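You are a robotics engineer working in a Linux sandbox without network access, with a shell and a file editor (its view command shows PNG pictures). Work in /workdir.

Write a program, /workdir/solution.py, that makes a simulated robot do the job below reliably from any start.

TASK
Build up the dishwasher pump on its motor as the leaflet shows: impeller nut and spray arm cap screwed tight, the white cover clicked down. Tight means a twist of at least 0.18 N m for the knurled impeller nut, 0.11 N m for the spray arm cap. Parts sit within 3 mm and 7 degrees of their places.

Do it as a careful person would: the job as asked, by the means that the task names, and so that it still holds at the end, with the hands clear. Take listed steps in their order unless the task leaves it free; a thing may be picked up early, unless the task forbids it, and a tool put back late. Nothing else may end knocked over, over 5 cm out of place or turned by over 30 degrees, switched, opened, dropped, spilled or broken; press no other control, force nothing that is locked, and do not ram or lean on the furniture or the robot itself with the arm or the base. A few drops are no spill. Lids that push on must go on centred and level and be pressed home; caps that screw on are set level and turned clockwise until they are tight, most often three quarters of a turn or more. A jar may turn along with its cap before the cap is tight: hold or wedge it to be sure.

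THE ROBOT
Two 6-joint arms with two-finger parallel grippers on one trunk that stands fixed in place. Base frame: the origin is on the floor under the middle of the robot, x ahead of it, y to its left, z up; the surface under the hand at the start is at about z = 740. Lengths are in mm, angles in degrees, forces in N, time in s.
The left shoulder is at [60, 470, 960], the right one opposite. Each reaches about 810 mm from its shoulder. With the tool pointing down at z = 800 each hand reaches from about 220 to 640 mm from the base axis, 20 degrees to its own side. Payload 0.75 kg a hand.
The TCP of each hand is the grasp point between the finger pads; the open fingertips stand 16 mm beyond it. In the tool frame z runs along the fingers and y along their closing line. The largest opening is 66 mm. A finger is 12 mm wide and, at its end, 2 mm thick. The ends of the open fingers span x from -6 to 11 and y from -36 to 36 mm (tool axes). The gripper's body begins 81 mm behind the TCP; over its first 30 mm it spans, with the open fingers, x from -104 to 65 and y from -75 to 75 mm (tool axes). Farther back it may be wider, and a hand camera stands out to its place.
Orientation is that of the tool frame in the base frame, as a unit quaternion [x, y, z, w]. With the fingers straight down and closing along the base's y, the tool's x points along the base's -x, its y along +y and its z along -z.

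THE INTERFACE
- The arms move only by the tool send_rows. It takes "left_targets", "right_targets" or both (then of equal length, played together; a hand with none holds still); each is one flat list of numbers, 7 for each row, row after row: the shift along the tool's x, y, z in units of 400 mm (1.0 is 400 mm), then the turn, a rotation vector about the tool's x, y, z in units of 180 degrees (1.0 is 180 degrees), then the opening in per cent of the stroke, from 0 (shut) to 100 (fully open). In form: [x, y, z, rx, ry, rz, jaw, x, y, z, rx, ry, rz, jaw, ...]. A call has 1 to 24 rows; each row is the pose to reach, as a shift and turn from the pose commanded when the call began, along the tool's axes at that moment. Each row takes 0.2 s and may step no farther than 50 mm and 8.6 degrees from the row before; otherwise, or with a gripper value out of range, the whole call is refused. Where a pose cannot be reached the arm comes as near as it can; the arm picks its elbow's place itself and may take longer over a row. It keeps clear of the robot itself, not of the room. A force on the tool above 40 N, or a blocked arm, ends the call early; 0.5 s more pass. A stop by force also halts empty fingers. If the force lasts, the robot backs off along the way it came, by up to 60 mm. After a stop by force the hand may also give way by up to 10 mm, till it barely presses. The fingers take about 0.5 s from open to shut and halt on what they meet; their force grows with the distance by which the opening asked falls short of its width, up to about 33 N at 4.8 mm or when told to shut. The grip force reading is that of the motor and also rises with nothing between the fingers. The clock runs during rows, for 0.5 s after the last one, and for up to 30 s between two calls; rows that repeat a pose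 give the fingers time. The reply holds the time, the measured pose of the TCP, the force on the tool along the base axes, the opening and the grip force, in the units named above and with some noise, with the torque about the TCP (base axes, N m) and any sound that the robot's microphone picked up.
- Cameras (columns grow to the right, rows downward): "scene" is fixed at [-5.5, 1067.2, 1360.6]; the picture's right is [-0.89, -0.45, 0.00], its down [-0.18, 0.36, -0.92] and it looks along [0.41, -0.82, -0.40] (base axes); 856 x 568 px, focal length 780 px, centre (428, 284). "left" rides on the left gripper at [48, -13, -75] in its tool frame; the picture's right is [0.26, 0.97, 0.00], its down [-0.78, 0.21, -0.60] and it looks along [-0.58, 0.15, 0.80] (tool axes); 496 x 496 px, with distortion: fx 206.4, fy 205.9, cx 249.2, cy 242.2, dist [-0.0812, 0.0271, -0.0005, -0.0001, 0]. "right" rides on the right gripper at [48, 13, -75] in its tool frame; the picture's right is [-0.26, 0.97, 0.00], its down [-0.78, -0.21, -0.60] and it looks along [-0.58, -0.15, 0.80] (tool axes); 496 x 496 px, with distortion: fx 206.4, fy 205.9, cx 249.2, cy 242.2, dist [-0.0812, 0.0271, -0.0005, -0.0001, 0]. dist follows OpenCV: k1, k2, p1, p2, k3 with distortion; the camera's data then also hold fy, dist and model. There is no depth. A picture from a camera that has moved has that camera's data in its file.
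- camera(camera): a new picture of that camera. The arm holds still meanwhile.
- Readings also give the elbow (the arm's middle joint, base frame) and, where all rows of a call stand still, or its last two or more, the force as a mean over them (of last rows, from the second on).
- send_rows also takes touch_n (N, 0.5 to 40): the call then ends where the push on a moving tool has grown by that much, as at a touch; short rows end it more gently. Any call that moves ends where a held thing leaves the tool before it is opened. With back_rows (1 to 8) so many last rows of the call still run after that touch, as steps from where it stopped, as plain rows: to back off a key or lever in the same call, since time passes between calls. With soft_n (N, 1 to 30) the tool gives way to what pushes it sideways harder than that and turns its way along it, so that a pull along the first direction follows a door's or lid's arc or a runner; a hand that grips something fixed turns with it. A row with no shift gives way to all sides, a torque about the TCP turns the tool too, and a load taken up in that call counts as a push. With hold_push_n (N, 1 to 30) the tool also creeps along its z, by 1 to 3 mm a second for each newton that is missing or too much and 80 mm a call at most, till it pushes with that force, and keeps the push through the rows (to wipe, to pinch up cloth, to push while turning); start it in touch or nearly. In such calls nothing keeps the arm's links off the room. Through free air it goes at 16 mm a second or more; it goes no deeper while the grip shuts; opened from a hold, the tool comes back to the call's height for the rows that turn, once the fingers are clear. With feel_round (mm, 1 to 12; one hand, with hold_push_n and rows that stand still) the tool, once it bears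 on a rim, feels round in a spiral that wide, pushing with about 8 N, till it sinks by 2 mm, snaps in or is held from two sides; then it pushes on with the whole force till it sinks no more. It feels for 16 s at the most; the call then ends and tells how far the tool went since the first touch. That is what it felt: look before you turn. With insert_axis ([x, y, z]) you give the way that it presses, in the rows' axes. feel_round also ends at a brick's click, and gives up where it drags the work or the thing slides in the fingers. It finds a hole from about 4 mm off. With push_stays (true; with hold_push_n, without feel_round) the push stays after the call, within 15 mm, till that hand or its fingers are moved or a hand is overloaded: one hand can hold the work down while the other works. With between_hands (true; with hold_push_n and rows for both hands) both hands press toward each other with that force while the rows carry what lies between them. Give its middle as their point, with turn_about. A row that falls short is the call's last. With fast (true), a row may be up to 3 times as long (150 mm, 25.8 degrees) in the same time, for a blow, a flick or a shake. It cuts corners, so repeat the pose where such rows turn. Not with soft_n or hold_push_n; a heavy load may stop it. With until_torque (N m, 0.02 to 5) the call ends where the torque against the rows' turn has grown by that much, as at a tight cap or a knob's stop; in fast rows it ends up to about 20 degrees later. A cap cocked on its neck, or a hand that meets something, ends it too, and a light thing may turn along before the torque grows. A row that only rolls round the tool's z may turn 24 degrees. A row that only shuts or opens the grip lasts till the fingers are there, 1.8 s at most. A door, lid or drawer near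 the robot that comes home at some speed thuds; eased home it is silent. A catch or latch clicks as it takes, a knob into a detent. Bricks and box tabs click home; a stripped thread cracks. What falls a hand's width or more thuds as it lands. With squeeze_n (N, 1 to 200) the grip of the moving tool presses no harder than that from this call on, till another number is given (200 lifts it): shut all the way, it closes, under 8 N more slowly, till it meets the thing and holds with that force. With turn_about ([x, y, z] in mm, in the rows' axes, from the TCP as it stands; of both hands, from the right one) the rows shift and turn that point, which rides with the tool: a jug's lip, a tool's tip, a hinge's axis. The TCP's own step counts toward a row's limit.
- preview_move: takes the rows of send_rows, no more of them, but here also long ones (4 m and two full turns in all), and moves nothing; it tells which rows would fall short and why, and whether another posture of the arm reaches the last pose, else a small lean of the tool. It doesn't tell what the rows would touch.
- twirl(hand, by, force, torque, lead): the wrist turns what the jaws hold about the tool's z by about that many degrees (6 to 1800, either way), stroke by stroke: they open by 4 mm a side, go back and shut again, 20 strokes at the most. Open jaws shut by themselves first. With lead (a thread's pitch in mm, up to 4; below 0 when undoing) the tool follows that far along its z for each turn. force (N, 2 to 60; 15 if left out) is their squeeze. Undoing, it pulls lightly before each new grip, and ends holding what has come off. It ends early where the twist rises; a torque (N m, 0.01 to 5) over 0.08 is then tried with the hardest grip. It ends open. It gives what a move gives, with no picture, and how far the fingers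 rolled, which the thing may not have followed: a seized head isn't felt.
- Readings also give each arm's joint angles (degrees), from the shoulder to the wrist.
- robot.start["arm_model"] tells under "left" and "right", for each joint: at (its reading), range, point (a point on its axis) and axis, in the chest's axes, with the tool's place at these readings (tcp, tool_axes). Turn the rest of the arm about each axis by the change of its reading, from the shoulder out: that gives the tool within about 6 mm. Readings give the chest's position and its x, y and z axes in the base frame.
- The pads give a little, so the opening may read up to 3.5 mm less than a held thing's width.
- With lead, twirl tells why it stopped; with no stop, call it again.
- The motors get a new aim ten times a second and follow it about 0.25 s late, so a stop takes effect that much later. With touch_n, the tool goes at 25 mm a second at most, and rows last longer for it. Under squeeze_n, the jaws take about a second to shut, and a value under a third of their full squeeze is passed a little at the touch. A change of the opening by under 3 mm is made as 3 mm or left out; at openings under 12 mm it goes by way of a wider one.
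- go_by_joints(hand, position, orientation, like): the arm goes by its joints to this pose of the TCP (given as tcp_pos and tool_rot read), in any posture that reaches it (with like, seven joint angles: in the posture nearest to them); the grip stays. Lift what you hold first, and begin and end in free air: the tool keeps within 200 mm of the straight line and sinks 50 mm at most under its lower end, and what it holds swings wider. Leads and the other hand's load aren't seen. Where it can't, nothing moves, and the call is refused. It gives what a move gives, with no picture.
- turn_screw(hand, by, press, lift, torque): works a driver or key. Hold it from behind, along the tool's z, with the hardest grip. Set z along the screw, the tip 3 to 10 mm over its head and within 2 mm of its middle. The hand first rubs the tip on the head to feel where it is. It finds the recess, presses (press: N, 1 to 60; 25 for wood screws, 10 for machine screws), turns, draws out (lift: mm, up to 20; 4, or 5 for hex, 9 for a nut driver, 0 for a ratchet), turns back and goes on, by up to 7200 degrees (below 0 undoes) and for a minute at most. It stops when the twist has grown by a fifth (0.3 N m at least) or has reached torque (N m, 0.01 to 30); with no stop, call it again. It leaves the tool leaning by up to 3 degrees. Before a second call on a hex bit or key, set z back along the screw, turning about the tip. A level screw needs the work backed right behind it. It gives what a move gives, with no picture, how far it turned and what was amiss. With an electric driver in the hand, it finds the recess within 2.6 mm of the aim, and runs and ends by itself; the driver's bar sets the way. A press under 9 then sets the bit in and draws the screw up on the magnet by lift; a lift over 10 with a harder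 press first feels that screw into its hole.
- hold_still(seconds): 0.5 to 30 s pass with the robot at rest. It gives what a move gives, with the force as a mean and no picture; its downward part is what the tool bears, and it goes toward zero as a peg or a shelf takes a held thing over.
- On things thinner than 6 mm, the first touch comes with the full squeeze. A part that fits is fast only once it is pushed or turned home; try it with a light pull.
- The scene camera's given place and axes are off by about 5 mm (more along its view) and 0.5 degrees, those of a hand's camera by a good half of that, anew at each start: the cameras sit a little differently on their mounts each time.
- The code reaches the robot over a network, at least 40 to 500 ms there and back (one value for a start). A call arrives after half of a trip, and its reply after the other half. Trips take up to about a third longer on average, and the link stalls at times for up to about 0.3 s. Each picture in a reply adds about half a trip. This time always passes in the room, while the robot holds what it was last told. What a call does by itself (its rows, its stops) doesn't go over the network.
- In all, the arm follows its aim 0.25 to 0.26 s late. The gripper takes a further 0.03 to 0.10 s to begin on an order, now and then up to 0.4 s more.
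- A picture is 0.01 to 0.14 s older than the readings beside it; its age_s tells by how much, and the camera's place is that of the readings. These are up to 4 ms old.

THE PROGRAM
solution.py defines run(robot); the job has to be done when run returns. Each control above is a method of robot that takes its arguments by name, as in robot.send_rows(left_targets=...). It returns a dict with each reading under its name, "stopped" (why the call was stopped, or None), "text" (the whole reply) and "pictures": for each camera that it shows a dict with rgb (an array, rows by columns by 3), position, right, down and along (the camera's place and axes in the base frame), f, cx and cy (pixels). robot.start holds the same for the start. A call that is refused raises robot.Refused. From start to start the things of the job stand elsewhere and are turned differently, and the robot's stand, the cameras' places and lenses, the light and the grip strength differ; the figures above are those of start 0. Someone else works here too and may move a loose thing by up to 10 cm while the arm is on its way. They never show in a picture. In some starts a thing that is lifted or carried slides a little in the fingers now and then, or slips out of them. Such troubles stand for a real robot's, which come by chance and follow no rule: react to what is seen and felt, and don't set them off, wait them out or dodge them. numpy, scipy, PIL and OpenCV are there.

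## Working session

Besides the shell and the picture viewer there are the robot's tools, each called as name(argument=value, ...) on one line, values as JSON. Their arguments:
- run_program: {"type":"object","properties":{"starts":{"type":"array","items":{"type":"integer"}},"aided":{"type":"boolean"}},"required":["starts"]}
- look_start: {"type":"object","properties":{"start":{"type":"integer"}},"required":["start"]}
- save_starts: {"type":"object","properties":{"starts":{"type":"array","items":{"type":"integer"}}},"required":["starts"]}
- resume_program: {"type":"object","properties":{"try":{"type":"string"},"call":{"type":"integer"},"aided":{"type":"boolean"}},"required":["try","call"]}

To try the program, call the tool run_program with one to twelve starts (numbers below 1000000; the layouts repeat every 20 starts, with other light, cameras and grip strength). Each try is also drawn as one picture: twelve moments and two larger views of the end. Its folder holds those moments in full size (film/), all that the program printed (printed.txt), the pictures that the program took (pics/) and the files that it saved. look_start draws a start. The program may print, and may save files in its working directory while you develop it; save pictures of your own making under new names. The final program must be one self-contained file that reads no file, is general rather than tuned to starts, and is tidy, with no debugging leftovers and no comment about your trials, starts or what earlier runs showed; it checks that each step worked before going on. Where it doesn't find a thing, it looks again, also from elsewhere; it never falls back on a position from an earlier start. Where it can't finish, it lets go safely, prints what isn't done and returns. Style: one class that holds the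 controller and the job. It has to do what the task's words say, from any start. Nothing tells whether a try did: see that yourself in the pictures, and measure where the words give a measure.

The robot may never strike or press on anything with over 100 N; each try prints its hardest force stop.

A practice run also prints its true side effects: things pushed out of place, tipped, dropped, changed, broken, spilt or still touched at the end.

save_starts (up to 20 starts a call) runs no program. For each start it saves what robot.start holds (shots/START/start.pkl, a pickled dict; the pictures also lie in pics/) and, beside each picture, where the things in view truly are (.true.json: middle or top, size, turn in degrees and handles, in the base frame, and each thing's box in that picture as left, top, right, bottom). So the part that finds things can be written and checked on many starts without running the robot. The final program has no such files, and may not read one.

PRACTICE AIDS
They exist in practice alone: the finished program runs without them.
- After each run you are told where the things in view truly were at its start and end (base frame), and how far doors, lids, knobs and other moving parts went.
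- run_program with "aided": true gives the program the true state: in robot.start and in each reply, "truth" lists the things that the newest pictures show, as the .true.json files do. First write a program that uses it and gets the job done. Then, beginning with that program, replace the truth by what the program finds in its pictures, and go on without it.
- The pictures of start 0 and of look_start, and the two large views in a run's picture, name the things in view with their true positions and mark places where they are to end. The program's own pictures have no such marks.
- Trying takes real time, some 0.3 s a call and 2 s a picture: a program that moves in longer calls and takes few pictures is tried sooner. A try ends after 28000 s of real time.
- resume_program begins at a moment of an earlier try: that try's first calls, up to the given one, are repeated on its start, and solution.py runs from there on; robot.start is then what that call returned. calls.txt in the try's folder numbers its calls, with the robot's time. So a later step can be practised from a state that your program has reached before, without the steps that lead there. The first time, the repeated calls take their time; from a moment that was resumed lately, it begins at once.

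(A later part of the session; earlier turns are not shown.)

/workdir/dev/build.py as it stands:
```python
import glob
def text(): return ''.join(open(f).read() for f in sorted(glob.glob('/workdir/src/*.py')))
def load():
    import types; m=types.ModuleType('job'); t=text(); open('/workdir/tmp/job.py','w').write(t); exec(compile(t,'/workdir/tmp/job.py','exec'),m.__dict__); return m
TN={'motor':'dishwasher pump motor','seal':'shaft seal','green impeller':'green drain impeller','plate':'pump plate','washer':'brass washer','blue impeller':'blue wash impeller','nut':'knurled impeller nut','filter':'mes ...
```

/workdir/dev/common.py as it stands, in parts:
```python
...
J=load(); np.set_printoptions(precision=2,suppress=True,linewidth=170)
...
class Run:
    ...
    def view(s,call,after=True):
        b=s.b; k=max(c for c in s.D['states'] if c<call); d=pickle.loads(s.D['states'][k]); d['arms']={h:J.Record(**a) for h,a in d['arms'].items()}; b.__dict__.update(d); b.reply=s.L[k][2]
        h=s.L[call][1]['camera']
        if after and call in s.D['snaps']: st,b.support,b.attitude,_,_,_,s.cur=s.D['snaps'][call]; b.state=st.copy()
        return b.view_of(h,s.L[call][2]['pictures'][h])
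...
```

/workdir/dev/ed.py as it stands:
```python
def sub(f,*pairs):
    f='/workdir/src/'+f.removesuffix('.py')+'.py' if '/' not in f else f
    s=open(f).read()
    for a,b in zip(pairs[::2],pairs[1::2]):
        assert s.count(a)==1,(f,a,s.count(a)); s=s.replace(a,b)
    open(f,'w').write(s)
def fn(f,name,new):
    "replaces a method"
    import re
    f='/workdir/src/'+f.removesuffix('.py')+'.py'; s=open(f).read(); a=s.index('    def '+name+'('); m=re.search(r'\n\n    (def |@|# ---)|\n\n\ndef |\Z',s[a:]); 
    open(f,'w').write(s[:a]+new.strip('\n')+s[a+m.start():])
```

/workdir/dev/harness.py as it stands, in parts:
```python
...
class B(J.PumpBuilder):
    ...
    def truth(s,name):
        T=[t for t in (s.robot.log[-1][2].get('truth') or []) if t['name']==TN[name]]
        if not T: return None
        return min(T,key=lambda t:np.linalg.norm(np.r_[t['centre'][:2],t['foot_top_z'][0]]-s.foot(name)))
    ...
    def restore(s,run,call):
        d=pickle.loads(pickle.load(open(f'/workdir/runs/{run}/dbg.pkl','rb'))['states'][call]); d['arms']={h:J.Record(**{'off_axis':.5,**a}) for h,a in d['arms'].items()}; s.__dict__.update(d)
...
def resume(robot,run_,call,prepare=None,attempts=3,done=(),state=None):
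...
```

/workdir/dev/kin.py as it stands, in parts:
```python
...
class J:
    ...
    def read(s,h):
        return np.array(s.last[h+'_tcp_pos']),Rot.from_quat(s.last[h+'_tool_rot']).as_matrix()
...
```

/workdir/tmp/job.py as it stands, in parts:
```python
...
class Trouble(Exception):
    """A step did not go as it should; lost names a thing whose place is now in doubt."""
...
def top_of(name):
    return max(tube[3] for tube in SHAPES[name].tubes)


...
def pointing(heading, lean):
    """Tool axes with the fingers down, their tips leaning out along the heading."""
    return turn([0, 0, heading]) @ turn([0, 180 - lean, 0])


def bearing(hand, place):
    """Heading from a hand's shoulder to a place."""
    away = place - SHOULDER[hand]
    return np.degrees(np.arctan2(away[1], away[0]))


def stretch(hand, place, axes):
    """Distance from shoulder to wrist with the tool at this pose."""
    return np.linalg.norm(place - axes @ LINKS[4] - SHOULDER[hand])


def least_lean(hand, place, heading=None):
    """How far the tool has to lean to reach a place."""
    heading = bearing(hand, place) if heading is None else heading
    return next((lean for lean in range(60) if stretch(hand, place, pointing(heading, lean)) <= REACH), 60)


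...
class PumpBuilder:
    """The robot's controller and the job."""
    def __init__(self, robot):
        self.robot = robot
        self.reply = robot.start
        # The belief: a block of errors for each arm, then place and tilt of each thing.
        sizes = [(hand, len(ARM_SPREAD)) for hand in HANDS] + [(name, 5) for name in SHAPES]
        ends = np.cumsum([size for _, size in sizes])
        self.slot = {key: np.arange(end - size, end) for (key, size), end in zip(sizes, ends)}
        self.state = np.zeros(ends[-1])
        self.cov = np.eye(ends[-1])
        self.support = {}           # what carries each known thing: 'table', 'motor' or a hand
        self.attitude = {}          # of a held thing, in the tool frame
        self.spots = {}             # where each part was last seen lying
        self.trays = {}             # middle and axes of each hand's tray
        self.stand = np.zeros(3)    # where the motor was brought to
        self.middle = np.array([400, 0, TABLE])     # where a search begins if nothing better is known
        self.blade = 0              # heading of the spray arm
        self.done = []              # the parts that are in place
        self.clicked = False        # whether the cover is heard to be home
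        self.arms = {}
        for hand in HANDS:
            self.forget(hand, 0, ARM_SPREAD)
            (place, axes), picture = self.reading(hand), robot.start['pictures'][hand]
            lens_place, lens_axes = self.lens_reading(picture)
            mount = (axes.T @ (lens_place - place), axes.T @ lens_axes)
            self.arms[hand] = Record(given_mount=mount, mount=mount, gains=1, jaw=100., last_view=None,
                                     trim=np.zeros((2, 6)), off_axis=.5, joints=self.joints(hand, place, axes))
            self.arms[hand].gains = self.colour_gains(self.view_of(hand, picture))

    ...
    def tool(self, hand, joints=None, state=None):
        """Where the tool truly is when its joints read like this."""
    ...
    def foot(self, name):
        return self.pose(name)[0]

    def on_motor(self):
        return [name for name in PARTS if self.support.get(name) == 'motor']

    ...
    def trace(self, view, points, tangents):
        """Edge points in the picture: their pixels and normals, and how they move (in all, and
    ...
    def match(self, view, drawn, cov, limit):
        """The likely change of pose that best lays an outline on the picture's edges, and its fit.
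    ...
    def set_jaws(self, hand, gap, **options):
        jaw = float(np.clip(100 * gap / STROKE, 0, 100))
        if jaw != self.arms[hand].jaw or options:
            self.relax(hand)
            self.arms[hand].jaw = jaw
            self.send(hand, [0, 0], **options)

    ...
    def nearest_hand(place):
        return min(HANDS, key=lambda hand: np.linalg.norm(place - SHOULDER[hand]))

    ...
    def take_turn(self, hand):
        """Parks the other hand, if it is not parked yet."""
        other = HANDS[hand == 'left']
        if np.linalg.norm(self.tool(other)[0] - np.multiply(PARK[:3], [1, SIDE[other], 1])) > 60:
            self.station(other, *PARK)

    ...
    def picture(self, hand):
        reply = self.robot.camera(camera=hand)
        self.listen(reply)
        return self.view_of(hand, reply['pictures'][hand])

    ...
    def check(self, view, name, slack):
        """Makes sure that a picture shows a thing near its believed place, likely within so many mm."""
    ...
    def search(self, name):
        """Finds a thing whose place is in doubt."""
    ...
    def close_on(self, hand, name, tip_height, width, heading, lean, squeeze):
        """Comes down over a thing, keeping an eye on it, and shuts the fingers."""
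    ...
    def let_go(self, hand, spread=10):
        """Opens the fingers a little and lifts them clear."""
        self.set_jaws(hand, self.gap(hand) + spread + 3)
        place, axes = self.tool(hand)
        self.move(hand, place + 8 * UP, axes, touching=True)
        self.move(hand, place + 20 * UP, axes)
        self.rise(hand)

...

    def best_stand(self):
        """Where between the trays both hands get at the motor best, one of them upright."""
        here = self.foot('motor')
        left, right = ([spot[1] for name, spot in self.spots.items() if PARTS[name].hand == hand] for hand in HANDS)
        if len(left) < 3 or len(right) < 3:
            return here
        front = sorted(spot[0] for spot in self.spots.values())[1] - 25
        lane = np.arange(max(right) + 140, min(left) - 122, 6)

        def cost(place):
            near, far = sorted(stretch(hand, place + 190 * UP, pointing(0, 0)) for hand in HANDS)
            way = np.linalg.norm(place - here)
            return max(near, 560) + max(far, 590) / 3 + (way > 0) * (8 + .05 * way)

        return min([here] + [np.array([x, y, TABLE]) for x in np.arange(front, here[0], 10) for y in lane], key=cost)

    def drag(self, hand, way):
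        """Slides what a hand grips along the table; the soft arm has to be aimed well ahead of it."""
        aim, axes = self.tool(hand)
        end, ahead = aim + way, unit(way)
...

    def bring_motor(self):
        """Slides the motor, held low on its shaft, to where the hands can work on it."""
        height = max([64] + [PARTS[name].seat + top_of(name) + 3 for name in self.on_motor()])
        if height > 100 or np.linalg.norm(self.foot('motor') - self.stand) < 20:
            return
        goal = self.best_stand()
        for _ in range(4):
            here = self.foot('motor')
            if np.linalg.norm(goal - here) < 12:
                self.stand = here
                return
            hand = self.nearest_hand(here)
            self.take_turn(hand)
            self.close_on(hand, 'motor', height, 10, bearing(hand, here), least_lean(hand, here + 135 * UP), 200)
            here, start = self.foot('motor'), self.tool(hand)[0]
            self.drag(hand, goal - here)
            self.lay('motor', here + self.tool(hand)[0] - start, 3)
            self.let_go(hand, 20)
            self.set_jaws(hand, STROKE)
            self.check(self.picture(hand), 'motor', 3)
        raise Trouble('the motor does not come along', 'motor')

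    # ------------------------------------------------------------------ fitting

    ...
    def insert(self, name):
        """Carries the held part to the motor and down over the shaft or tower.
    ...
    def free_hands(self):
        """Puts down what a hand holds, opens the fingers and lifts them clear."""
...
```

```bash
cd /workdir; cat runs/071_start169/trace.txt | cut -c1-170 | head -50; grep -v shut runs/072_start164/trace.txt | cut -c1-130 | head -50; sed -n '376,386p' runs/071_start169/calls.txt
```

```text
[362] search nut
[374]   72.2 28.0 0.0 t0.0 (72 29 0 t0) .70 m.71 g65.5 Fz-2
[374] found 72.2 28.0 0.0 t0.0 (72 29 0 t0)
[374] pick nut 0
[374] close_on left head -135 lean 40
[379]   73.4 29.3 1.2 t1.0 (72 29 0 t0) .44 m.54 g65.5 Fz0
[384]   73.5 29.8 0.9 t0.2 (72 29 0 t0) .47 m.50 g44.5 Fz2
[385] TROUBLE a move was refused: it found no way there; nothing moved
[388] pick nut 1
[388] close_on left head -134 lean 40
[393]   73.1 29.2 1.0 t0.3 (72 29 0 t0) .49 m.49 g65.5 Fz0
[398]   73.8 30.0 0.8 t0.5 (72 29 0 t0) .52 m.48 g44.9 Fz1
[400] TROUBLE a move was refused: it found no way there; nothing moved
[403] survey
[440] search nut
[454]   72.2 27.9 0.0 t0.0 (72 28 0 t0) .68 m.70 g65.5 Fz-2
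[454] found 72.2 27.9 0.0 t0.0 (72 28 0 t0)
[454] pick nut 2
[454] close_on left head -135 lean 40
[459]   73.6 28.2 1.1 t0.9 (72 28 0 t0) .45 m.57 g65.5 Fz0
[463]   STOP stopped (left hand): the force on the tool passed its limit at 40 N (the readings are from after the stop); th []
[463] TROUBLE stopped (left hand): the force on the tool passed its limit at 40 N (the readings are from after the stop); the commanded pose is now the measured one
[466] pick nut 3
[466] close_on left head -135 lean 40
[471]   73.5 28.5 1.1 t1.3 (72 28 0 t0) .50 m.54 g65.5 Fz1
[476]   73.7 29.3 0.6 t1.5 (72 28 0 t0) .47 m.57 g45.2 Fz1
[477] TROUBLE a move was refused: it found no way there; nothing moved
[877] screw cap
[886]   0.3 -0.2 167.9 t0.7 (1 0 168 t0) .66 m.73 g66.0 Fz-2
[892]   0.4 -0.4 166.9 t0.4 (1 0 168 t0) .65 m.74 g57.2 Fz-1
[897]    stroke 287 T [0.07, -0.03, 0.02] F [1.7, -2.5, 2.9] [  1.7   0.7 183.3] gap 38.4 off 0.3 yaw 28.0
[901]   0.5 -0.5 167.7 t0.1 (0 0 168 t0) .62 m.50 g57.6 Fz0
[906]    stroke 287 T [-0.07, -0.05, -0.01] F [-3.0, 4.3, -0.5] [  0.6  -0.  186. ] gap 38.8 off 0.7 yaw 112.0
[910]   0.6 -0.6 167.5 t0.2 (0 0 168 t0) .68 m.72 g57.8 Fz-0
[916]    stroke 287 T [-0.03, -0.03, 0.0] F [-1.6, 2.9, -0.2] [  1.4   0.7 186.4] gap 39.6 off 0.4 yaw -172.0
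[920]   0.3 -0.6 167.8 t0.4 (0 0 168 t0) .62 m.52 g57.6 Fz0
[928]    stroke 47 T [0.27, 0.25, 0.1] F [1.7, -1.3, 11.4] [  0.5  -1.4 188.8] gap 38.2 off 0.5 yaw 140.0
[932] TROUBLE the cover came loose
[932] survey
[943]   396.4 50.2 167.8 t0.0 .00 m.32 g66.0 Fz1
[947]   396.4 50.2 167.8 t0.0 .00 m.18 g66.0 Fz-1
[951]   396.4 50.2 167.8 t0.0 .00 m.00 g66.0 Fz-2
[955]   396.4 50.2 167.8 t0.0 .00 m.00 g66.0 Fz1
[962]   396.3 50.0 167.8 t0.0 .44 m.26 g66.0 Fz0
[966]   396.3 50.0 167.8 t0.0 .00 m.06 g66.0 Fz-2
[970]   396.3 50.0 167.8 t0.0 .00 m.00 g66.0 Fz-2
[974]   396.3 50.0 167.8 t0.0 .00 m.00 g66.0 Fz1
[976] click_down
[982]   -0.1 -0.9 74.6 t0.4 (1 0 75 t0) .51 m.78 g66.0 Fz2
[982] press_cover left
[998]   STOP  ['heard: snap']
[1001]    cover -0.1 -0.9 74.6 t0.4 (0 0 74 t0)
[1001] screw cap
[1005]   0.2 0.4 166.5 t0.1 (0 0 167 t0) .69 m.80 g66.0 Fz-1
[1011]   0.4 -0.0 166.0 t1.0 (0 0 167 t0) .68 m.82 g57.0 Fz-0
[1017]   STOP stopped in row 2 (left hand): the torque grew by the amount asked; the commanded pose is now the measured one []
[1017]    stroke 4 T [-0.02, 0.02, -0.09] F [-0.9, 1.5, -1.1] [  0.5  -0.5 187.8] gap 38.8 off 0.5 yaw 129.0
[1021]   0.3 -0.3 166.0 t1.1 (0 0 167 t0) .66 m.81 g57.6 Fz-1
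[1029]   STOP stopped in row 3 (left hand): the torque grew by the amount asked; the commanded pose is now the measured one []
[1029]    stroke 2 T [-0.05, 0.01, -0.21] F [-0.6, 1.4, 2.0] [  0.5  -0.4 192.3] gap 38.0 off 0.5 yaw 127.0
[1031]    stroke 5 T [-0.03, 0.14, 0.17] F [-1.2, 1.9, -3.6] [  0.3  -0.4 192.4] gap 38.0 off 0.5 yaw 123.0
[1035]   0.4 -0.5 166.1 t1.2 (0 0 167 t0) .66 m.84 g58.0 Fz-0
[1044]   STOP stopped in row 3 (left hand): the torque grew by the amount asked; the commanded pose is now the measured one []
[1044]    stroke 2 T [-0.02, -0.07, -0.23] F [0.0, 0.3, -0.6] [  0.7   0.9 189.3] gap 38.8 off 0.5 yaw 121.0
[1046]   STOP stopped in row 4 (left hand): the torque grew by the amount asked; the commanded pose is now the measured one []
[1046]    stroke 2 T [-0.1, 0.27, -0.22] F [-0.4, 1.2, 1.8] [  0.7   0.7 189.3] gap 38.8 off 0.5 yaw 121.0
[1050] check_seat left cap 167
[1053]   0.1 0.1 166.9 t0.1 (0 0 167 t0) .70 m.82 g65.6 Fz-0
376 330.2 s go_by_joints
377 331.4 s go_by_joints
378 332.4 s go_by_joints
379 332.5 s camera
380 333.5 s go_by_joints
381 335.6 s send_rows
382 336.5 s go_by_joints
383 337.5 s go_by_joints
384 337.6 s camera
385 338.6 s go_by_joints
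386 339.6 s go_by_joints
```

```bash
cd /workdir; ls shots | head -50 | tr '\n' ' '; grep -h "drag" runs/070*/trace.txt runs/068*/trace.txt | cut -c1-90
```

```text
0 1 10 11 12 13 14 15 16 17 18 19 2 3 4 5 6 7 8 9 900 901 902 903 904 905 906 907 908 909 910 911 912 913 914 915 916 917 918 919 920 921 922 923 924 925 926 927 928 929 [32] drag [614.6 -52.9 740. ] -> [394.5 -55.1 740. ]
[32] drag [544.4  40.3 740. ] -> [345.9  20.8 740. ]
[31] drag [447.1  44.3 740. ] -> [339.2  19.5 740. ]
[32] drag [614.8 -52.3 740. ] -> [394.3 -54.5 740. ]
[40] drag [562.6 -15.8 740. ] -> [394.3 -54.5 740. ]
[31] drag [594.1  67.1 740. ] -> [385.6  46.7 740. ]
[32] drag [406.3  -8.8 740. ] -> [339.6 -17.4 740. ]
[30] drag [586.5 109.7 740. ] -> [393.3  51.9 740. ]
[32] drag [461.4 -48.1 740. ] -> [341.  -17.5 740. ]
[31] drag [451.6  48.6 740. ] -> [339.1  16.8 740. ]
[31] drag [484.4  31.8 740. ] -> [332.6  22.4 740. ]
[31] drag [375.5  12.7 740. ] -> [338.9  16.4 740. ]
[33] drag [503.3 -92.3 740. ] -> [337.1 -55.3 740. ]
[32] drag [512.3 -41.5 740. ] -> [356.  -26.1 740. ]
[33] drag [ 532.  -111.1  740. ] -> [342.7 -77.9 740. ]
[32] drag [427.4 -53.3 740. ] -> [345.1 -19.7 740. ]
[32] drag [523.3 -53.2 740. ] -> [388.6 -48.6 740. ]
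[32] drag [544.5  40.3 740. ] -> [345.9  20.7 740. ]
[32] drag [496.3  45.9 740. ] -> [341.6  20.  740. ]
[31] drag [459.  39. 740.] -> [335.6  18.8 740. ]
[32] drag [470.    1.5 740. ] -> [339.6 -15.7 740. ]
[37] drag [425.7 -95.  740. ] -> [329.2 -70.8 740. ]
[31] drag [447.6  44.9 740. ] -> [339.4  19.7 740. ]
[125] drag [363.2  67.1 740. ] -> [339.4  19.7 740. ]
[32] drag [612.3 -49.6 740. ] -> [393.2 -52.2 740. ]
[31] drag [474.6  52.1 740. ] -> [334.4  21.6 740. ]
```

View /workdir/runs/071_start169/film.png

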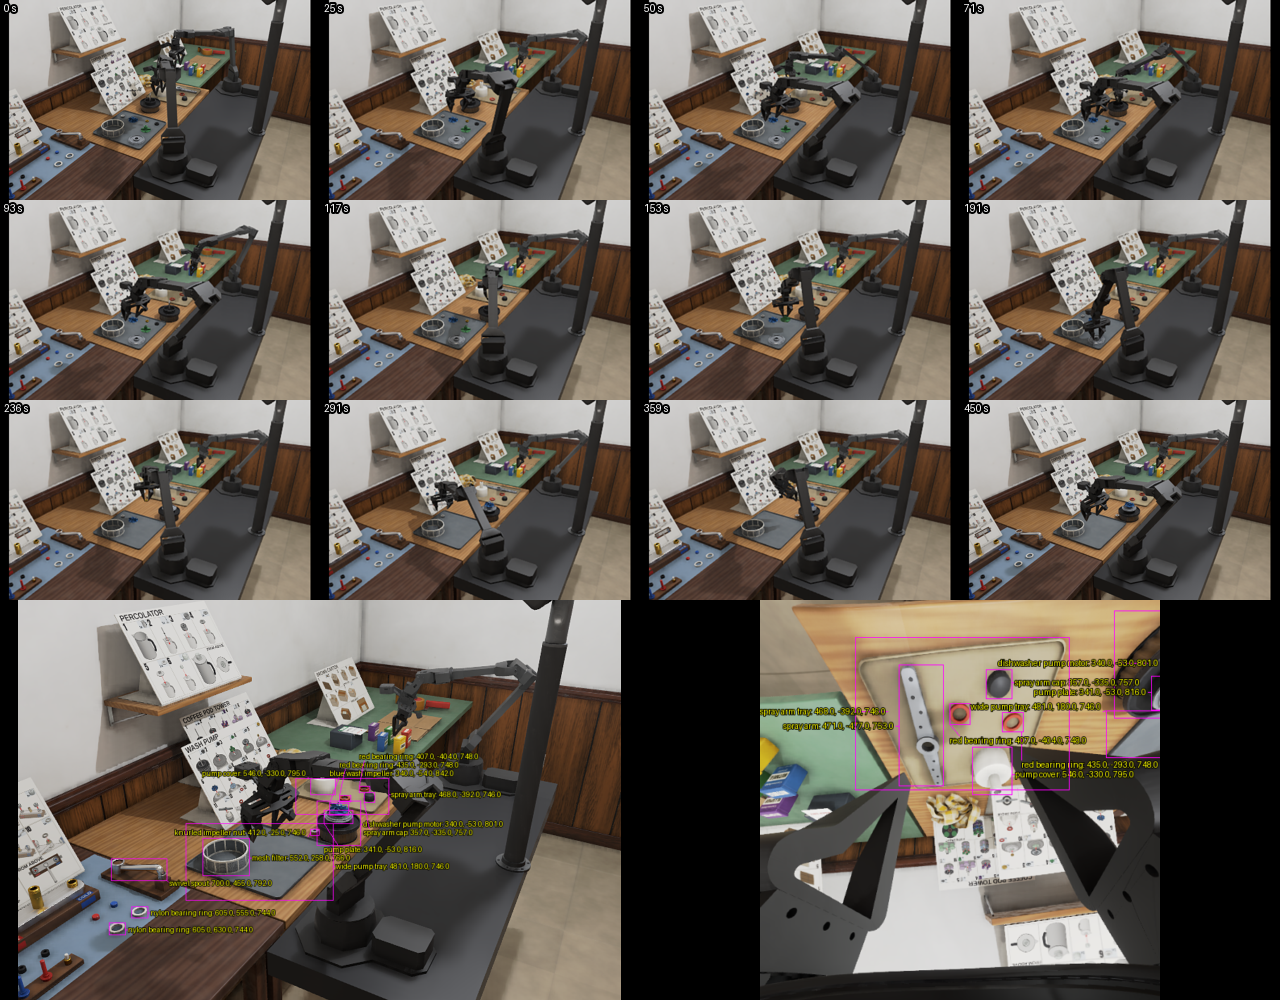

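```bash
cd /workdir; cp -r src tmp/src_072; cd dev; cat > /tmp/e3.py <<'EOF'
from ed import *
fn('e_job','best_stand','''
    def best_stand(self):
        """Where between the trays both hands get at the motor best, one of them upright, and no part lies by it."""
        here = self.foot('motor')
        left, right = ([spot[1] for name, spot in self.spots.items() if PARTS[name].hand == hand] for hand in HANDS)
        if len(left) < 3 or len(right) < 3:
            return here
        front = sorted(spot[0] for spot in self.spots.values())[1] - 25
        depths, lane = np.arange(front, max(here[0], front + 120), 10), np.arange(max(right) + 140, min(left) - 122, 6)
        loose = [self.foot(name) for name in PARTS if self.support.get(name) == 'table']

        def cost(place):
            near, far = sorted(stretch(hand, place + 190 * UP, pointing(0, 0)) for hand in HANDS)
            way = np.linalg.norm(place - here)
            crowding = sum(max(105 - np.linalg.norm(place - foot), 0) for foot in loose)
            return max(near, 560) + max(far, 590) / 3 + (way > 0) * (8 + .05 * way) + 4 * crowding

        return min([here] + [np.array([x, y, TABLE]) for x in depths for y in lane], key=cost)
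''')
fn('e_job','bring_motor','''
    def bring_motor(self):
        """Slides the motor, held low on its shaft or by the blue impeller, to where the hands can work on it."""
        goal, blue = self.best_stand(), PARTS['blue impeller']
        if 'nut' in self.on_motor() or np.linalg.norm(goal - self.foot('motor')) < 20:
            return
        height = max([64] + [PARTS[name].seat + top_of(name) + 3 for name in self.on_motor()])
        handle = ('blue impeller', blue.grip, blue.width) if height > 100 else ('motor', height, 10)
        for _ in range(4):
            here = self.foot('motor')
            hand = self.nearest_hand(here)
            self.take_turn(hand)
            self.close_on(hand, *handle, bearing(hand, here), least_lean(hand, here + 135 * UP), 200)
            here, start = self.foot('motor'), self.tool(hand)[0]
            self.drag(hand, goal - here)
            self.lay('motor', here + self.tool(hand)[0] - start, 3)
            self.let_go(hand, 20)
            self.set_jaws(hand, STROKE)
            self.check(self.picture(hand), 'motor', 3)
            if np.linalg.norm(goal - self.foot('motor')) < 12:
                return
        raise Trouble('the motor does not come along', 'motor')
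''')
sub('b_model','''        self.stand = np.zeros(3)    # where the motor was brought to
''','')
EOF
PYTHONPATH=. python3 /tmp/e3.py; awk 'length>120' ../src/*.py; grep -n "stand\b" ../src/*.py | cut -c1-140; cat > t47.py <<'EOF'
from common import *
import glob,os
# where would the motor be slid, at the start of each part, in earlier runs?
for run in sorted(glob.glob('/workdir/runs/070*/')+glob.glob('/workdir/runs/068*/')):
    D=pickle.load(open(run+'dbg.pkl','rb')); seen=set(); out=[]
    b=J.PumpBuilder.__new__(J.PumpBuilder)
    for c in sorted(D['states']):
        d=pickle.loads(D['states'][c]); n=len(d['done'])
        if n in seen or n>5 or not d['spots']: continue
        seen.add(n); d['arms']={h:J.Record(**a) for h,a in d['arms'].items()}; b.__dict__.update(d)
        out.append(round(np.linalg.norm(b.best_stand()-b.foot('motor'))))
    print(run[-13:-1],out)
R=Run('070_start169'); R.view(363); b=R.b; print(b.foot('motor'),b.foot('nut'),b.best_stand())
EOF
OMP_NUM_THREADS=1 python3 t47.py
```

```text
../src/a_head.py:233:    """Whether the tubes, shrunk by the margin, stand between each point and the eye."""
../src/a_head.py:251:    """Whether the spray arm's blades stand between each point and the eye."""
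../src/e_job.py:172:    def best_stand(self):
../src/e_job.py:204:        goal, blue = self.best_stand(), PARTS['blue impeller']
068_start150 [157, 0, 0, 0, 0, 0]
068_start151 [192, 0, 0, 0, 0, 0]
068_start152 [89, 0, 0, 0, 0, 0]
068_start153 [135, 0, 0, 0, 0, 0]
068_start154 [200, 0, 0, 0, 0, 0]
068_start155 [157, 0, 0, 0, 0, 0]
068_start156 [125, 0, 0, 0, 0, 0]
068_start157 [132, 0, 0, 0, 0, 0]Traceback (most recent call last):
  File "/workdir/dev/t47.py", line 11, in <module>
    out.append(round(np.linalg.norm(b.best_stand()-b.foot('motor'))))
                                    ~~~~~~~~~~~~^^
  File "/workdir/tmp/job.py", line 1200, in best_stand
    here = self.foot('motor')
  File "/workdir/tmp/job.py", line 367, in foot
    return self.pose(name)[0]
           ~~~~~~~~~^^^^^^
  File "/workdir/tmp/job.py", line 357, in pose
    place, axes, support = own[:3], turn([own[3], own[4], 0]), self.support[name]
                                                               ~~~~~~~~~~~~^^^^^^
KeyError: 'motor'
```

```bash
cd /workdir/dev; sed -i "s/if n in seen or n>5 or not d\['spots'\]: continue/if n in seen or n>5 or not d['spots'] or 'motor' not in d['support']: continue/" t47.py; OMP_NUM_THREADS=1 python3 t47.py | tail -18; cd ..; cat > solution.py <<'EOF'
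import sys; sys.path.insert(0,'/workdir/dev'); import harness, numpy as np
def prep(b):
    b.middle=np.array([400,0,740.]); B=harness.B; old=B.drag; mv=B.move
    def drag(s,hand,way):
        def move(s,hand,*a,**k):
            mv(s,hand,*a,**k); t=s.truth('motor'); u=s.truth('blue impeller'); s.say('   drag',s.tool(hand)[0],s.reply[hand+'_contact_force'],s.gap(hand),t and (t['centre'],t['tilt']),u and u['centre'])
        B.move=move
        try: old(s,hand,way)
        finally: B.move=mv
    B.drag=drag
def run(robot):
    harness.resume(robot,'070_start169',362,prep,attempts=4,done=['cover','lower ring','spray arm','upper ring','cap'])
EOF
```

```text
068_start157 [132, 0, 0, 0, 0, 0]
068_start158 [100, 0, 0, 0, 0, 0]
068_start159 [111, 0, 0, 0, 0, 0]
068_start160 [219, 0, 0, 0, 0, 0]
068_start163 [144, 0, 0, 0, 0, 0]
070_start140 [220, 0, 0, 0, 0, 0]
070_start154 [199, 0, 0, 0, 0, 0]
070_start159 [111, 0, 0, 0, 0, 0]
070_start160 [220, 0, 0, 0, 0, 0]
070_start161 [210, 0, 0, 0, 0, 0]
070_start162 [67, 0, 0, 0, 0, 0]
070_start164 [202, 0, 0, 0, 0, 0]
070_start165 [124, 0, 0, 0, 0, 0]
070_start166 [117, 0, 0, 0, 0, 0]
070_start167 [152, 0, 0, 0, 0, 0]
070_start168 [37, 0, 0, 0, 0, 0]
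070_start169 [170, 0, 0, 0, 0, 0]
[337.25 -51.27 740.  ] [409.52 -23.36 740.02] [ 337.16 -103.32  740.  ]
```

resume_program(try="070_start169", call=362, aided=true)

```text
start 169: the program ran to its end; ended at 480 s after 159 calls; force stops 0; side effects: none; picture: runs/073_start169/film.png
truly, at the start (base frame, mm): dishwasher pump motor middle [505.0, -94.0, 801.0], turned 87.0 degrees; shaft seal middle [365.0, 66.0, 748.0], turned -90.0 degrees; green drain impeller middle [391.0, 154.0, 758.0], turned -71.0 degrees; pump plate middle [381.0, 269.0, 750.0], turned 31.0 degrees; brass washer middle [435.0, 65.0, 748.0], turned -90.0 degrees; blue wash impeller middle [520.0, 95.0, 754.0], turned -90.0 degrees; mesh filter middle [552.0, 258.0, 766.0], turned 40.0 degrees; red bearing ring middle [435.0, -293.0, 748.0], turned -88.0 degrees; red bearing ring middle [407.0, -404.0, 748.0], turned 163.0 degrees; spray arm middle [471.0, -477.0, 753.0], turned 2.0 degrees; knurled impeller nut middle [600.0, 94.0, 750.0], turned -90.0 degrees; pump cover middle [546.0, -330.0, 795.0], turned -88.0 degrees; spray arm cap middle [357.0, -335.0, 757.0], turned -88.0 degrees; wide pump tray middle [481.0, 180.0, 746.0], turned -90.0 degrees; spray arm tray middle [468.0, -392.0, 746.0], turned -88.0 degrees
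truly, at the end (base frame, mm): dishwasher pump motor middle [352.0, -60.0, 807.0], turned 26.0 degrees; pump plate middle [350.0, -61.0, 822.0], turned -11.0 degrees; blue wash impeller middle [348.0, -62.0, 848.0], turned -99.0 degrees; mesh filter middle [552.0, 258.0, 766.0], turned 40.0 degrees; red bearing ring middle [435.0, -293.0, 748.0], turned -88.0 degrees; red bearing ring middle [407.0, -404.0, 748.0], turned 163.0 degrees; spray arm middle [471.0, -477.0, 753.0], turned 2.0 degrees; knurled impeller nut middle [414.0, -20.0, 746.0], turned -154.0 degrees; pump cover middle [546.0, -330.0, 795.0], turned -88.0 degrees; spray arm cap middle [357.0, -335.0, 757.0], turned -88.0 degrees; spray arm tray middle [468.0, -392.0, 746.0], turned -88.0 degrees; wide pump tray middle [481.0, 180.0, 746.0], turned -90.0 degrees; nylon bearing ring middle [605.0, 555.0, 744.0], turned -90.0 degrees; swivel spout middle [700.0, 455.0, 792.0], turned -90.0 degrees; nylon bearing ring middle [605.0, 630.0, 744.0], turned -90.0 degrees
407 nut: the motor is not where it was
413 nut: the blue impeller is not where it was
481 nut: the blue impeller is nowhere to be seen
515 nut: the blue impeller is nowhere to be seen
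Giving up: the nut could not be fitted
Not done: nut, filter, cover, lower ring, spray arm, upper ring, cap
calls 522 clock 479.8 cpu 27
```

```bash
cd /workdir; cut -c1-190 runs/073_start169/trace.txt | head -50
```

```text
[362] search nut
[374]   72.2 28.0 0.0 t0.0 (72 29 0 t0) .71 m.71 g65.5 Fz-2
[374] found 72.2 28.0 0.0 t0.0 (72 29 0 t0)
[374] drag [337.2 -51.3 740. ] -> [ 337.2 -103.3  740. ]
[378] close_on right head 56 lean 0
[383]   0.2 0.2 93.5 t2.4 (0 0 92 t0) .57 m.76 g65.9 Fz-1
[388]   0.3 0.3 92.4 t1.6 (0 0 92 t0) .59 m.77 g38.6 Fz2
[392]    shut 17.6 tool miss [ 0.4 -0.4 -0.4] F [0.9, 0.7, 0.3]
[393]    drag [338.  -50.8 862.5] [6.1, 13.6, -3.3] 17.6 ([340.0, -54.0, 802.0], 0) [340.0, -55.0, 843.0]
[394]    drag [336.9 -55.8 865.4] [5.6, 14.4, -2.1] 17.6 ([340.0, -57.0, 805.0], 3) [339.0, -60.0, 845.0]
[395]    drag [337.5 -61.7 868.1] [3.0, 14.9, -0.4] 17.6 ([340.0, -60.0, 807.0], 6) [340.0, -65.0, 848.0]
[396]    drag [339.1 -68.8 870.7] [4.2, 14.9, 1.0] 17.6 ([342.0, -65.0, 810.0], 9) [341.0, -71.0, 851.0]
[397]    drag [339.1 -75.8 872.9] [2.4, 15.1, 2.7] 17.6 ([342.0, -69.0, 813.0], 12) [341.0, -78.0, 853.0]
[398]    drag [339.9 -83.3 875.1] [2.6, 15.0, 3.3] 17.6 ([344.0, -74.0, 816.0], 15) [343.0, -85.0, 855.0]
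[399]    drag [340.4 -88.9 876.1] [4.4, 15.4, 9.9] 17.6 ([346.0, -78.0, 817.0], 18) [343.0, -90.0, 856.0]
[400]    drag [338.9 -99.2 878.1] [3.7, 14.1, 9.6] 17.6 ([346.0, -85.0, 820.0], 22) [342.0, -100.0, 858.0]
[407]   0.3 0.3 92.4 t1.6 (-4 -2 93 t6) .01 m.03 g65.5 Fz0
[407] TROUBLE the motor is not where it was
[407] search motor
[409]   336.9 -101.4 0.0 t0.0 (352 -60 -2 t6) .01 m.01 g65.5 Fz-2
[411]   349.3 -57.1 0.0 t0.0 (352 -60 -2 t6) .65 m.65 g65.5 Fz1
[411] found 349.3 -57.1 0.0 t0.0 (352 -60 -2 t6)
[411] drag [349.3 -57.1 740. ] -> [ 337.2 -103.3  740. ]
[411] close_on right head 55 lean 0
[413]   -0.2 -0.2 87.8 t7.4 (-4 -2 93 t6) .24 m.58 g65.5 Fz-0
[413] TROUBLE the blue impeller is not where it was
[413] survey
[415]   349.3 -57.0 92.0 t0.0 .12 m- g65.5 Fz0
[418]   349.3 -57.0 92.0 t0.0 .00 m- g65.5 Fz-2
[422]   349.3 -57.0 92.0 t0.0 .00 m- g65.5 Fz-2
[425]   349.3 -57.0 92.0 t0.0 .00 m- g65.5 Fz0
[430]   -1.4 -0.1 91.9 t0.1 .00 m.00 g65.5 Fz-0
[433]   -1.4 -0.1 91.9 t0.1 .00 m.00 g65.5 Fz-2
[437]   -1.4 -0.1 91.9 t0.1 .00 m.00 g65.5 Fz-2
[440]   -1.4 -0.1 91.9 t0.1 .00 m.00 g65.5 Fz1
[441] search blue impeller
[481] TROUBLE the blue impeller is nowhere to be seen
[481] search blue impeller
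[515] TROUBLE the blue impeller is nowhere to be seen
```

```bash
cd /workdir/dev; cat > t48.py <<'EOF'
import glob,pickle,re,numpy as np
for f in sorted(glob.glob('/workdir/runs/0[4-7]*/trace.txt')):
    T=open(f).read().splitlines(); last=None; L=None
    for i,l in enumerate(T):
        m=re.match(r'\[(\d+)\] check_seat \w+ ([a-z ]+) ',l)
        if m: last=m[2]
        m=re.match(r'\[(\d+)\] drag (.*)',l)
        if m and last:
            c=int(m[1])
            try: L=L or pickle.load(open(f.replace('trace.txt','rec.pkl'),'rb'))
            except Exception as e: print(f,'no rec'); continue
            tl=[t['tilt'] for k in range(c,min(c+45,len(L))) for t in (L[k][2].get('truth') or []) if 'motor' in t['name']]
            print(f[14:-10],c,last,m[2],'max tilt',max(tl,default=None))
EOF
python3 t48.py
```

```text
(no output)
```

```bash
cd /workdir; grep -H "\] drag" runs/0*/trace.txt | awk -F'[][]' '$2>60' | cut -c1-120 | head -30; grep -m3 check_seat runs/070_start169/trace.txt
```

```text
runs/033_start8/trace.txt:[924] drag [379.8  11.6 740. ] -> [374.9  11.6 740. ]
runs/036_start8/trace.txt:[1020] drag [378.   10.8 740. ] -> [374.9  10.8 740. ]
runs/037_start8/trace.txt:[1020] drag [378.   10.8 740. ] -> [374.9  10.8 740. ]
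runs/037_start8/trace.txt:[1049] drag [379.2  11.8 740. ] -> [374.9  11.8 740. ]
runs/037_start8/trace.txt:[1074] drag [379.4  11.  740. ] -> [374.9  11.  740. ]
runs/039_start0/trace.txt:[264] drag [411.8 -87.5 740. ] -> [399.2 -63.5 740. ]
runs/053_start78/trace.txt:[136] drag [ 369.1 -116.2  740. ] -> [336.1 -68.4 740. ]
runs/068_start159/trace.txt:[125] drag [363.2  67.1 740. ] -> [339.4  19.7 740. ]
runs/073_start169/trace.txt:[374] drag [337.2 -51.3 740. ] -> [ 337.2 -103.3  740. ]
runs/073_start169/trace.txt:[411] drag [349.3 -57.1 740. ] -> [ 337.2 -103.3  740. ]
[138] check_seat left seal 46
[189] check_seat left green impeller 55
[240] check_seat left plate 70
```

```bash
cd /workdir/dev; cat > t48.py <<'EOF'
import glob,pickle,re,numpy as np
def show(run,c,n=40):
    L=pickle.load(open(f'/workdir/runs/{run}/rec.pkl','rb'))
    print(run,c)
    for k in range(c,min(c+n,len(L))):
        r=L[k][2]; h=L[k][1].get('hand')
        t=[t for t in (r.get('truth') or []) if 'motor' in t['name']]
        if h and r[h+'_finger_gap']<12 and t: print('  ',k,np.round(r[h+'_tcp_pos']),np.round(r[h+'_contact_force']),t[0]['centre'],t[0]['tilt'])
show('039_start0',264); show('053_start78',136); show('068_start159',125); show('070_start169',33,36)
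EOF
python3 t48.py; grep -B12 "\[264\] drag" ../runs/039_start0/trace.txt | grep -v "^\S*   " | cut -c1-100;  grep -B12 "\[136\] drag" ../runs/053_start78/trace.txt | grep -v "^\S*   "| cut -c1-100; grep -B12 "\[125\] drag" ../runs/068_start159/trace.txt | grep -v "^\S*   "| cut -c1-100
```

```text
039_start0 264
   281 [412. -83. 820.] [ -5. -11.   4.] [411.0, -87.0, 801.0] 0
   282 [413. -82. 820.] [ -7. -19.   7.] [411.0, -87.0, 801.0] 0
   283 [414. -77. 820.] [ -2. -17.   5.] [413.0, -82.0, 801.0] 0
   284 [415. -70. 820.] [  3. -13.   4.] [414.0, -75.0, 802.0] 0
   285 [415. -70. 820.] [ 0. -0. -1.] [414.0, -75.0, 801.0] 0
053_start78 136
   159 [ 370. -116.  820.] [-2. -9.  0.] [368.0, -114.0, 801.0] 0
   160 [ 371. -114.  820.] [ -2. -16.   3.] [369.0, -112.0, 802.0] 0
   161 [ 370. -108.  820.] [  5. -10.   1.] [368.0, -106.0, 802.0] 0
   162 [ 362. -105.  820.] [11. -2. -1.] [361.0, -102.0, 802.0] 0
   163 [354. -96. 820.] [ 2. -9. -1.] [352.0, -94.0, 802.0] 0
   164 [354. -91. 820.] [ 4. -7.  0.] [352.0, -89.0, 802.0] 0
   165 [352. -86. 820.] [  7. -12.   3.] [350.0, -84.0, 802.0] 0
   166 [343. -78. 820.] [ 5. -6.  0.] [341.0, -76.0, 801.0] 0
   167 [338. -73. 820.] [ 5. -8. -0.] [336.0, -71.0, 802.0] 0
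   168 [338. -71. 820.] [  4. -15.   2.] [335.0, -69.0, 802.0] 0
   169 [338. -70. 820.] [ 1. -0. -0.] [335.0, -69.0, 801.0] 0
068_start159 125
   143 [368.  67. 823.] [-5. 13.  4.] [366.0, 67.0, 801.0] 0
   144 [368.  64. 823.] [-7. 21.  6.] [367.0, 64.0, 802.0] 0
   145 [369.  61. 823.] [-2. 19.  6.] [367.0, 61.0, 802.0] 0
   146 [367.  55. 823.] [ 6. 13.  2.] [366.0, 56.0, 802.0] 0
   147 [352.  45. 823.] [ 6. -1. -3.] [350.0, 45.0, 801.0] 0
   148 [351.  42. 823.] [-1. 18.  4.] [349.0, 42.0, 802.0] 0
   149 [351.  34. 823.] [ 0. 16.  2.] [349.0, 34.0, 802.0] 0
   150 [351.  28. 823.] [ 1. 18.  2.] [349.0, 29.0, 802.0] 0
   151 [347.  20. 823.] [ 3. 12.  1.] [345.0, 20.0, 802.0] 0
   152 [347.  20. 823.] [1. 2. 0.] [345.0, 20.0, 801.0] 0
070_start169 33
   53 [507. -92. 821.] [14.  8. -0.] [505.0, -95.0, 801.0] 0
   54 [503. -94. 821.] [13.  6. -2.] [501.0, -98.0, 801.0] 0
   55 [501. -95. 821.] [14.  1.  0.] [499.0, -99.0, 802.0] 0
   56 [499. -96. 821.] [13. -4.  0.] [498.0, -100.0, 802.0] 0
   57 [485. -80. 820.] [  0. -11.  -0.] [483.0, -84.0, 801.0] 0
   58 [480. -82. 821.] [16.  2. -2.] [479.0, -85.0, 802.0] 0
   59 [473. -85. 821.] [15. -1. -2.] [472.0, -88.0, 802.0] 0
   60 [469. -86. 821.] [13. -4. -2.] [468.0, -89.0, 802.0] 0
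   61 [458. -78. 820.] [11. -2. -1.] [458.0, -81.0, 802.0] 0
   62 [453. -78. 820.] [14. -2. -2.] [452.0, -81.0, 802.0] 0
   63 [442. -74. 820.] [11. -2.  0.] [442.0, -77.0, 802.0] 0
   64 [436. -75. 820.] [14. -2. -2.] [436.0, -77.0, 802.0] 0
   65 [425. -72. 820.] [14.  0. -2.] [426.0, -74.0, 802.0] 0
   66 [419. -72. 820.] [14. -3. -1.] [419.0, -74.0, 802.0] 0
   67 [411. -69. 820.] [ 8. -2. -7.] [412.0, -72.0, 802.0] 0
   68 [403. -66. 820.] [13.  1. -3.] [403.0, -68.0, 802.0] 0
[206] close_on right head 47 lean 0
[233] close_on right head 47 lean 0
[260] TROUBLE the motor does not come along
[260] search motor
[264] found 411.8 -87.5 -0.0 t0.0 (411 -87 0 t0)
[264] drag [411.8 -87.5 740. ] -> [399.2 -63.5 740. ]
[99] TROUBLE the motor is not where it was
[100] put_back seal
[118] search motor
[128] found 369.1 -116.1 -0.0 t0.0 (368 -114 0 t0)
[128] search seal
[136] found -8.9 170.8 6.0 t0.7 (-9 171 4 t0)
[136] drag [ 369.1 -116.2  740. ] -> [336.1 -68.4 740. ]
[98] TROUBLE the motor is not where it was
[99] put_back seal
[117] search motor
[122] found 363.2 67.4 -0.0 t0.0 (366 67 0 t0)
[122] search seal
[125] found -4.4 140.4 4.0 t0.0 (-5 140 4 t0)
[125] drag [363.2  67.1 740. ] -> [339.4  19.7 740. ]
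```

```bash
cd /workdir/dev; cat > /tmp/e4.py <<'EOF'
from ed import *
fn('e_job','bring_motor','''
    def bring_motor(self):
        """Slides the motor to where the hands can work on it, as long as its shaft can be held too low to tip it."""
        height = max([64] + [PARTS[name].seat + top_of(name) + 3 for name in self.on_motor()])
        goal = self.best_stand()
        if height > 100 or np.linalg.norm(goal - self.foot('motor')) < 20:
            return
        for _ in range(4):
            here = self.foot('motor')
            hand = self.nearest_hand(here)
            self.take_turn(hand)
            self.close_on(hand, 'motor', height, 10, bearing(hand, here), least_lean(hand, here + 135 * UP), 200)
            here, start = self.foot('motor'), self.tool(hand)[0]
            self.drag(hand, goal - here)
            self.lay('motor', here + self.tool(hand)[0] - start, 3)
            self.let_go(hand, 20)
            self.set_jaws(hand, STROKE)
            self.check(self.picture(hand), 'motor', 3)
            if np.linalg.norm(goal - self.foot('motor')) < 12:
                return
        raise Trouble('the motor does not come along', 'motor')
''')
EOF
PYTHONPATH=. python3 /tmp/e4.py; cd ..; grep -n "check_seat" -A1 runs/070_start169/trace.txt | cut -c1-80; sed -n '278,286p' runs/070_start169/calls.txt
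```

```text
23:[138] check_seat left seal 46
24-[141]   -0.3 -0.2 46.0 t0.0 (0 1 46 t0) .49 m.73 g65.5 Fz1
--
40:[189] check_seat left green impeller 55
41-[192]   0.3 -0.3 55.1 t0.1 (1 0 55 t0) .54 m.73 g65.9 Fz-1
--
56:[240] check_seat left plate 70
57-[243]   0.5 -0.5 70.7 t0.1 (1 0 70 t0) .79 m.72 g65.9 Fz0
--
71:[284] check_seat left washer 84
72-[287]   0.1 0.1 84.1 t0.0 (0 0 84 t0) .61 m.72 g65.5 Fz-1
--
86:[326] check_seat left blue impeller 92
87-[329]   0.3 0.1 92.0 t0.1 (0 0 92 t0) .50 m.73 g65.9 Fz-1
278 245.6 s go_by_joints
279 245.7 s camera
280 246.7 s go_by_joints
281 247.9 s send_rows
282 248.7 s go_by_joints
283 249.6 s go_by_joints
284 250.5 s go_by_joints
285 251.3 s go_by_joints
286 252.5 s send_rows
```

```bash
cd /workdir; cat > solution.py <<'EOF'
import sys; sys.path.insert(0,'/workdir/dev'); import harness, numpy as np
J=harness.J
def job(b):
    b.restore('070_start169',286); b.middle=np.array([400,0,740.]); B=harness.B; old=B.drag; mv=B.move
    def drag(s,hand,way):
        out=[]
        def move(s,hand,*a,**k):
            mv(s,hand,*a,**k); t=s.truth('motor'); out.append((round(s.tool(hand)[0][2]),round(np.hypot(*s.reply[hand+'_contact_force'][:2])),t and t['tilt']))
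            if t and t['tilt']>8: raise J.Trouble('tips')
        B.move=move
        try: old(s,hand,way)
        finally: B.move=mv; print(hand,way,out)
    B.drag=drag
    m=b.foot('motor')
    for d in ((0,-50,0),(0,0,0),(60,-20,0),(0,0,0)):
        B.best_stand=lambda s:m+d
        try: b.bring_motor()
        except J.Trouble as e: print(e); b.free_hands(); b.search('motor')
def run(robot): harness.run(robot,job,286)
EOF
```

```text
(no output)
```

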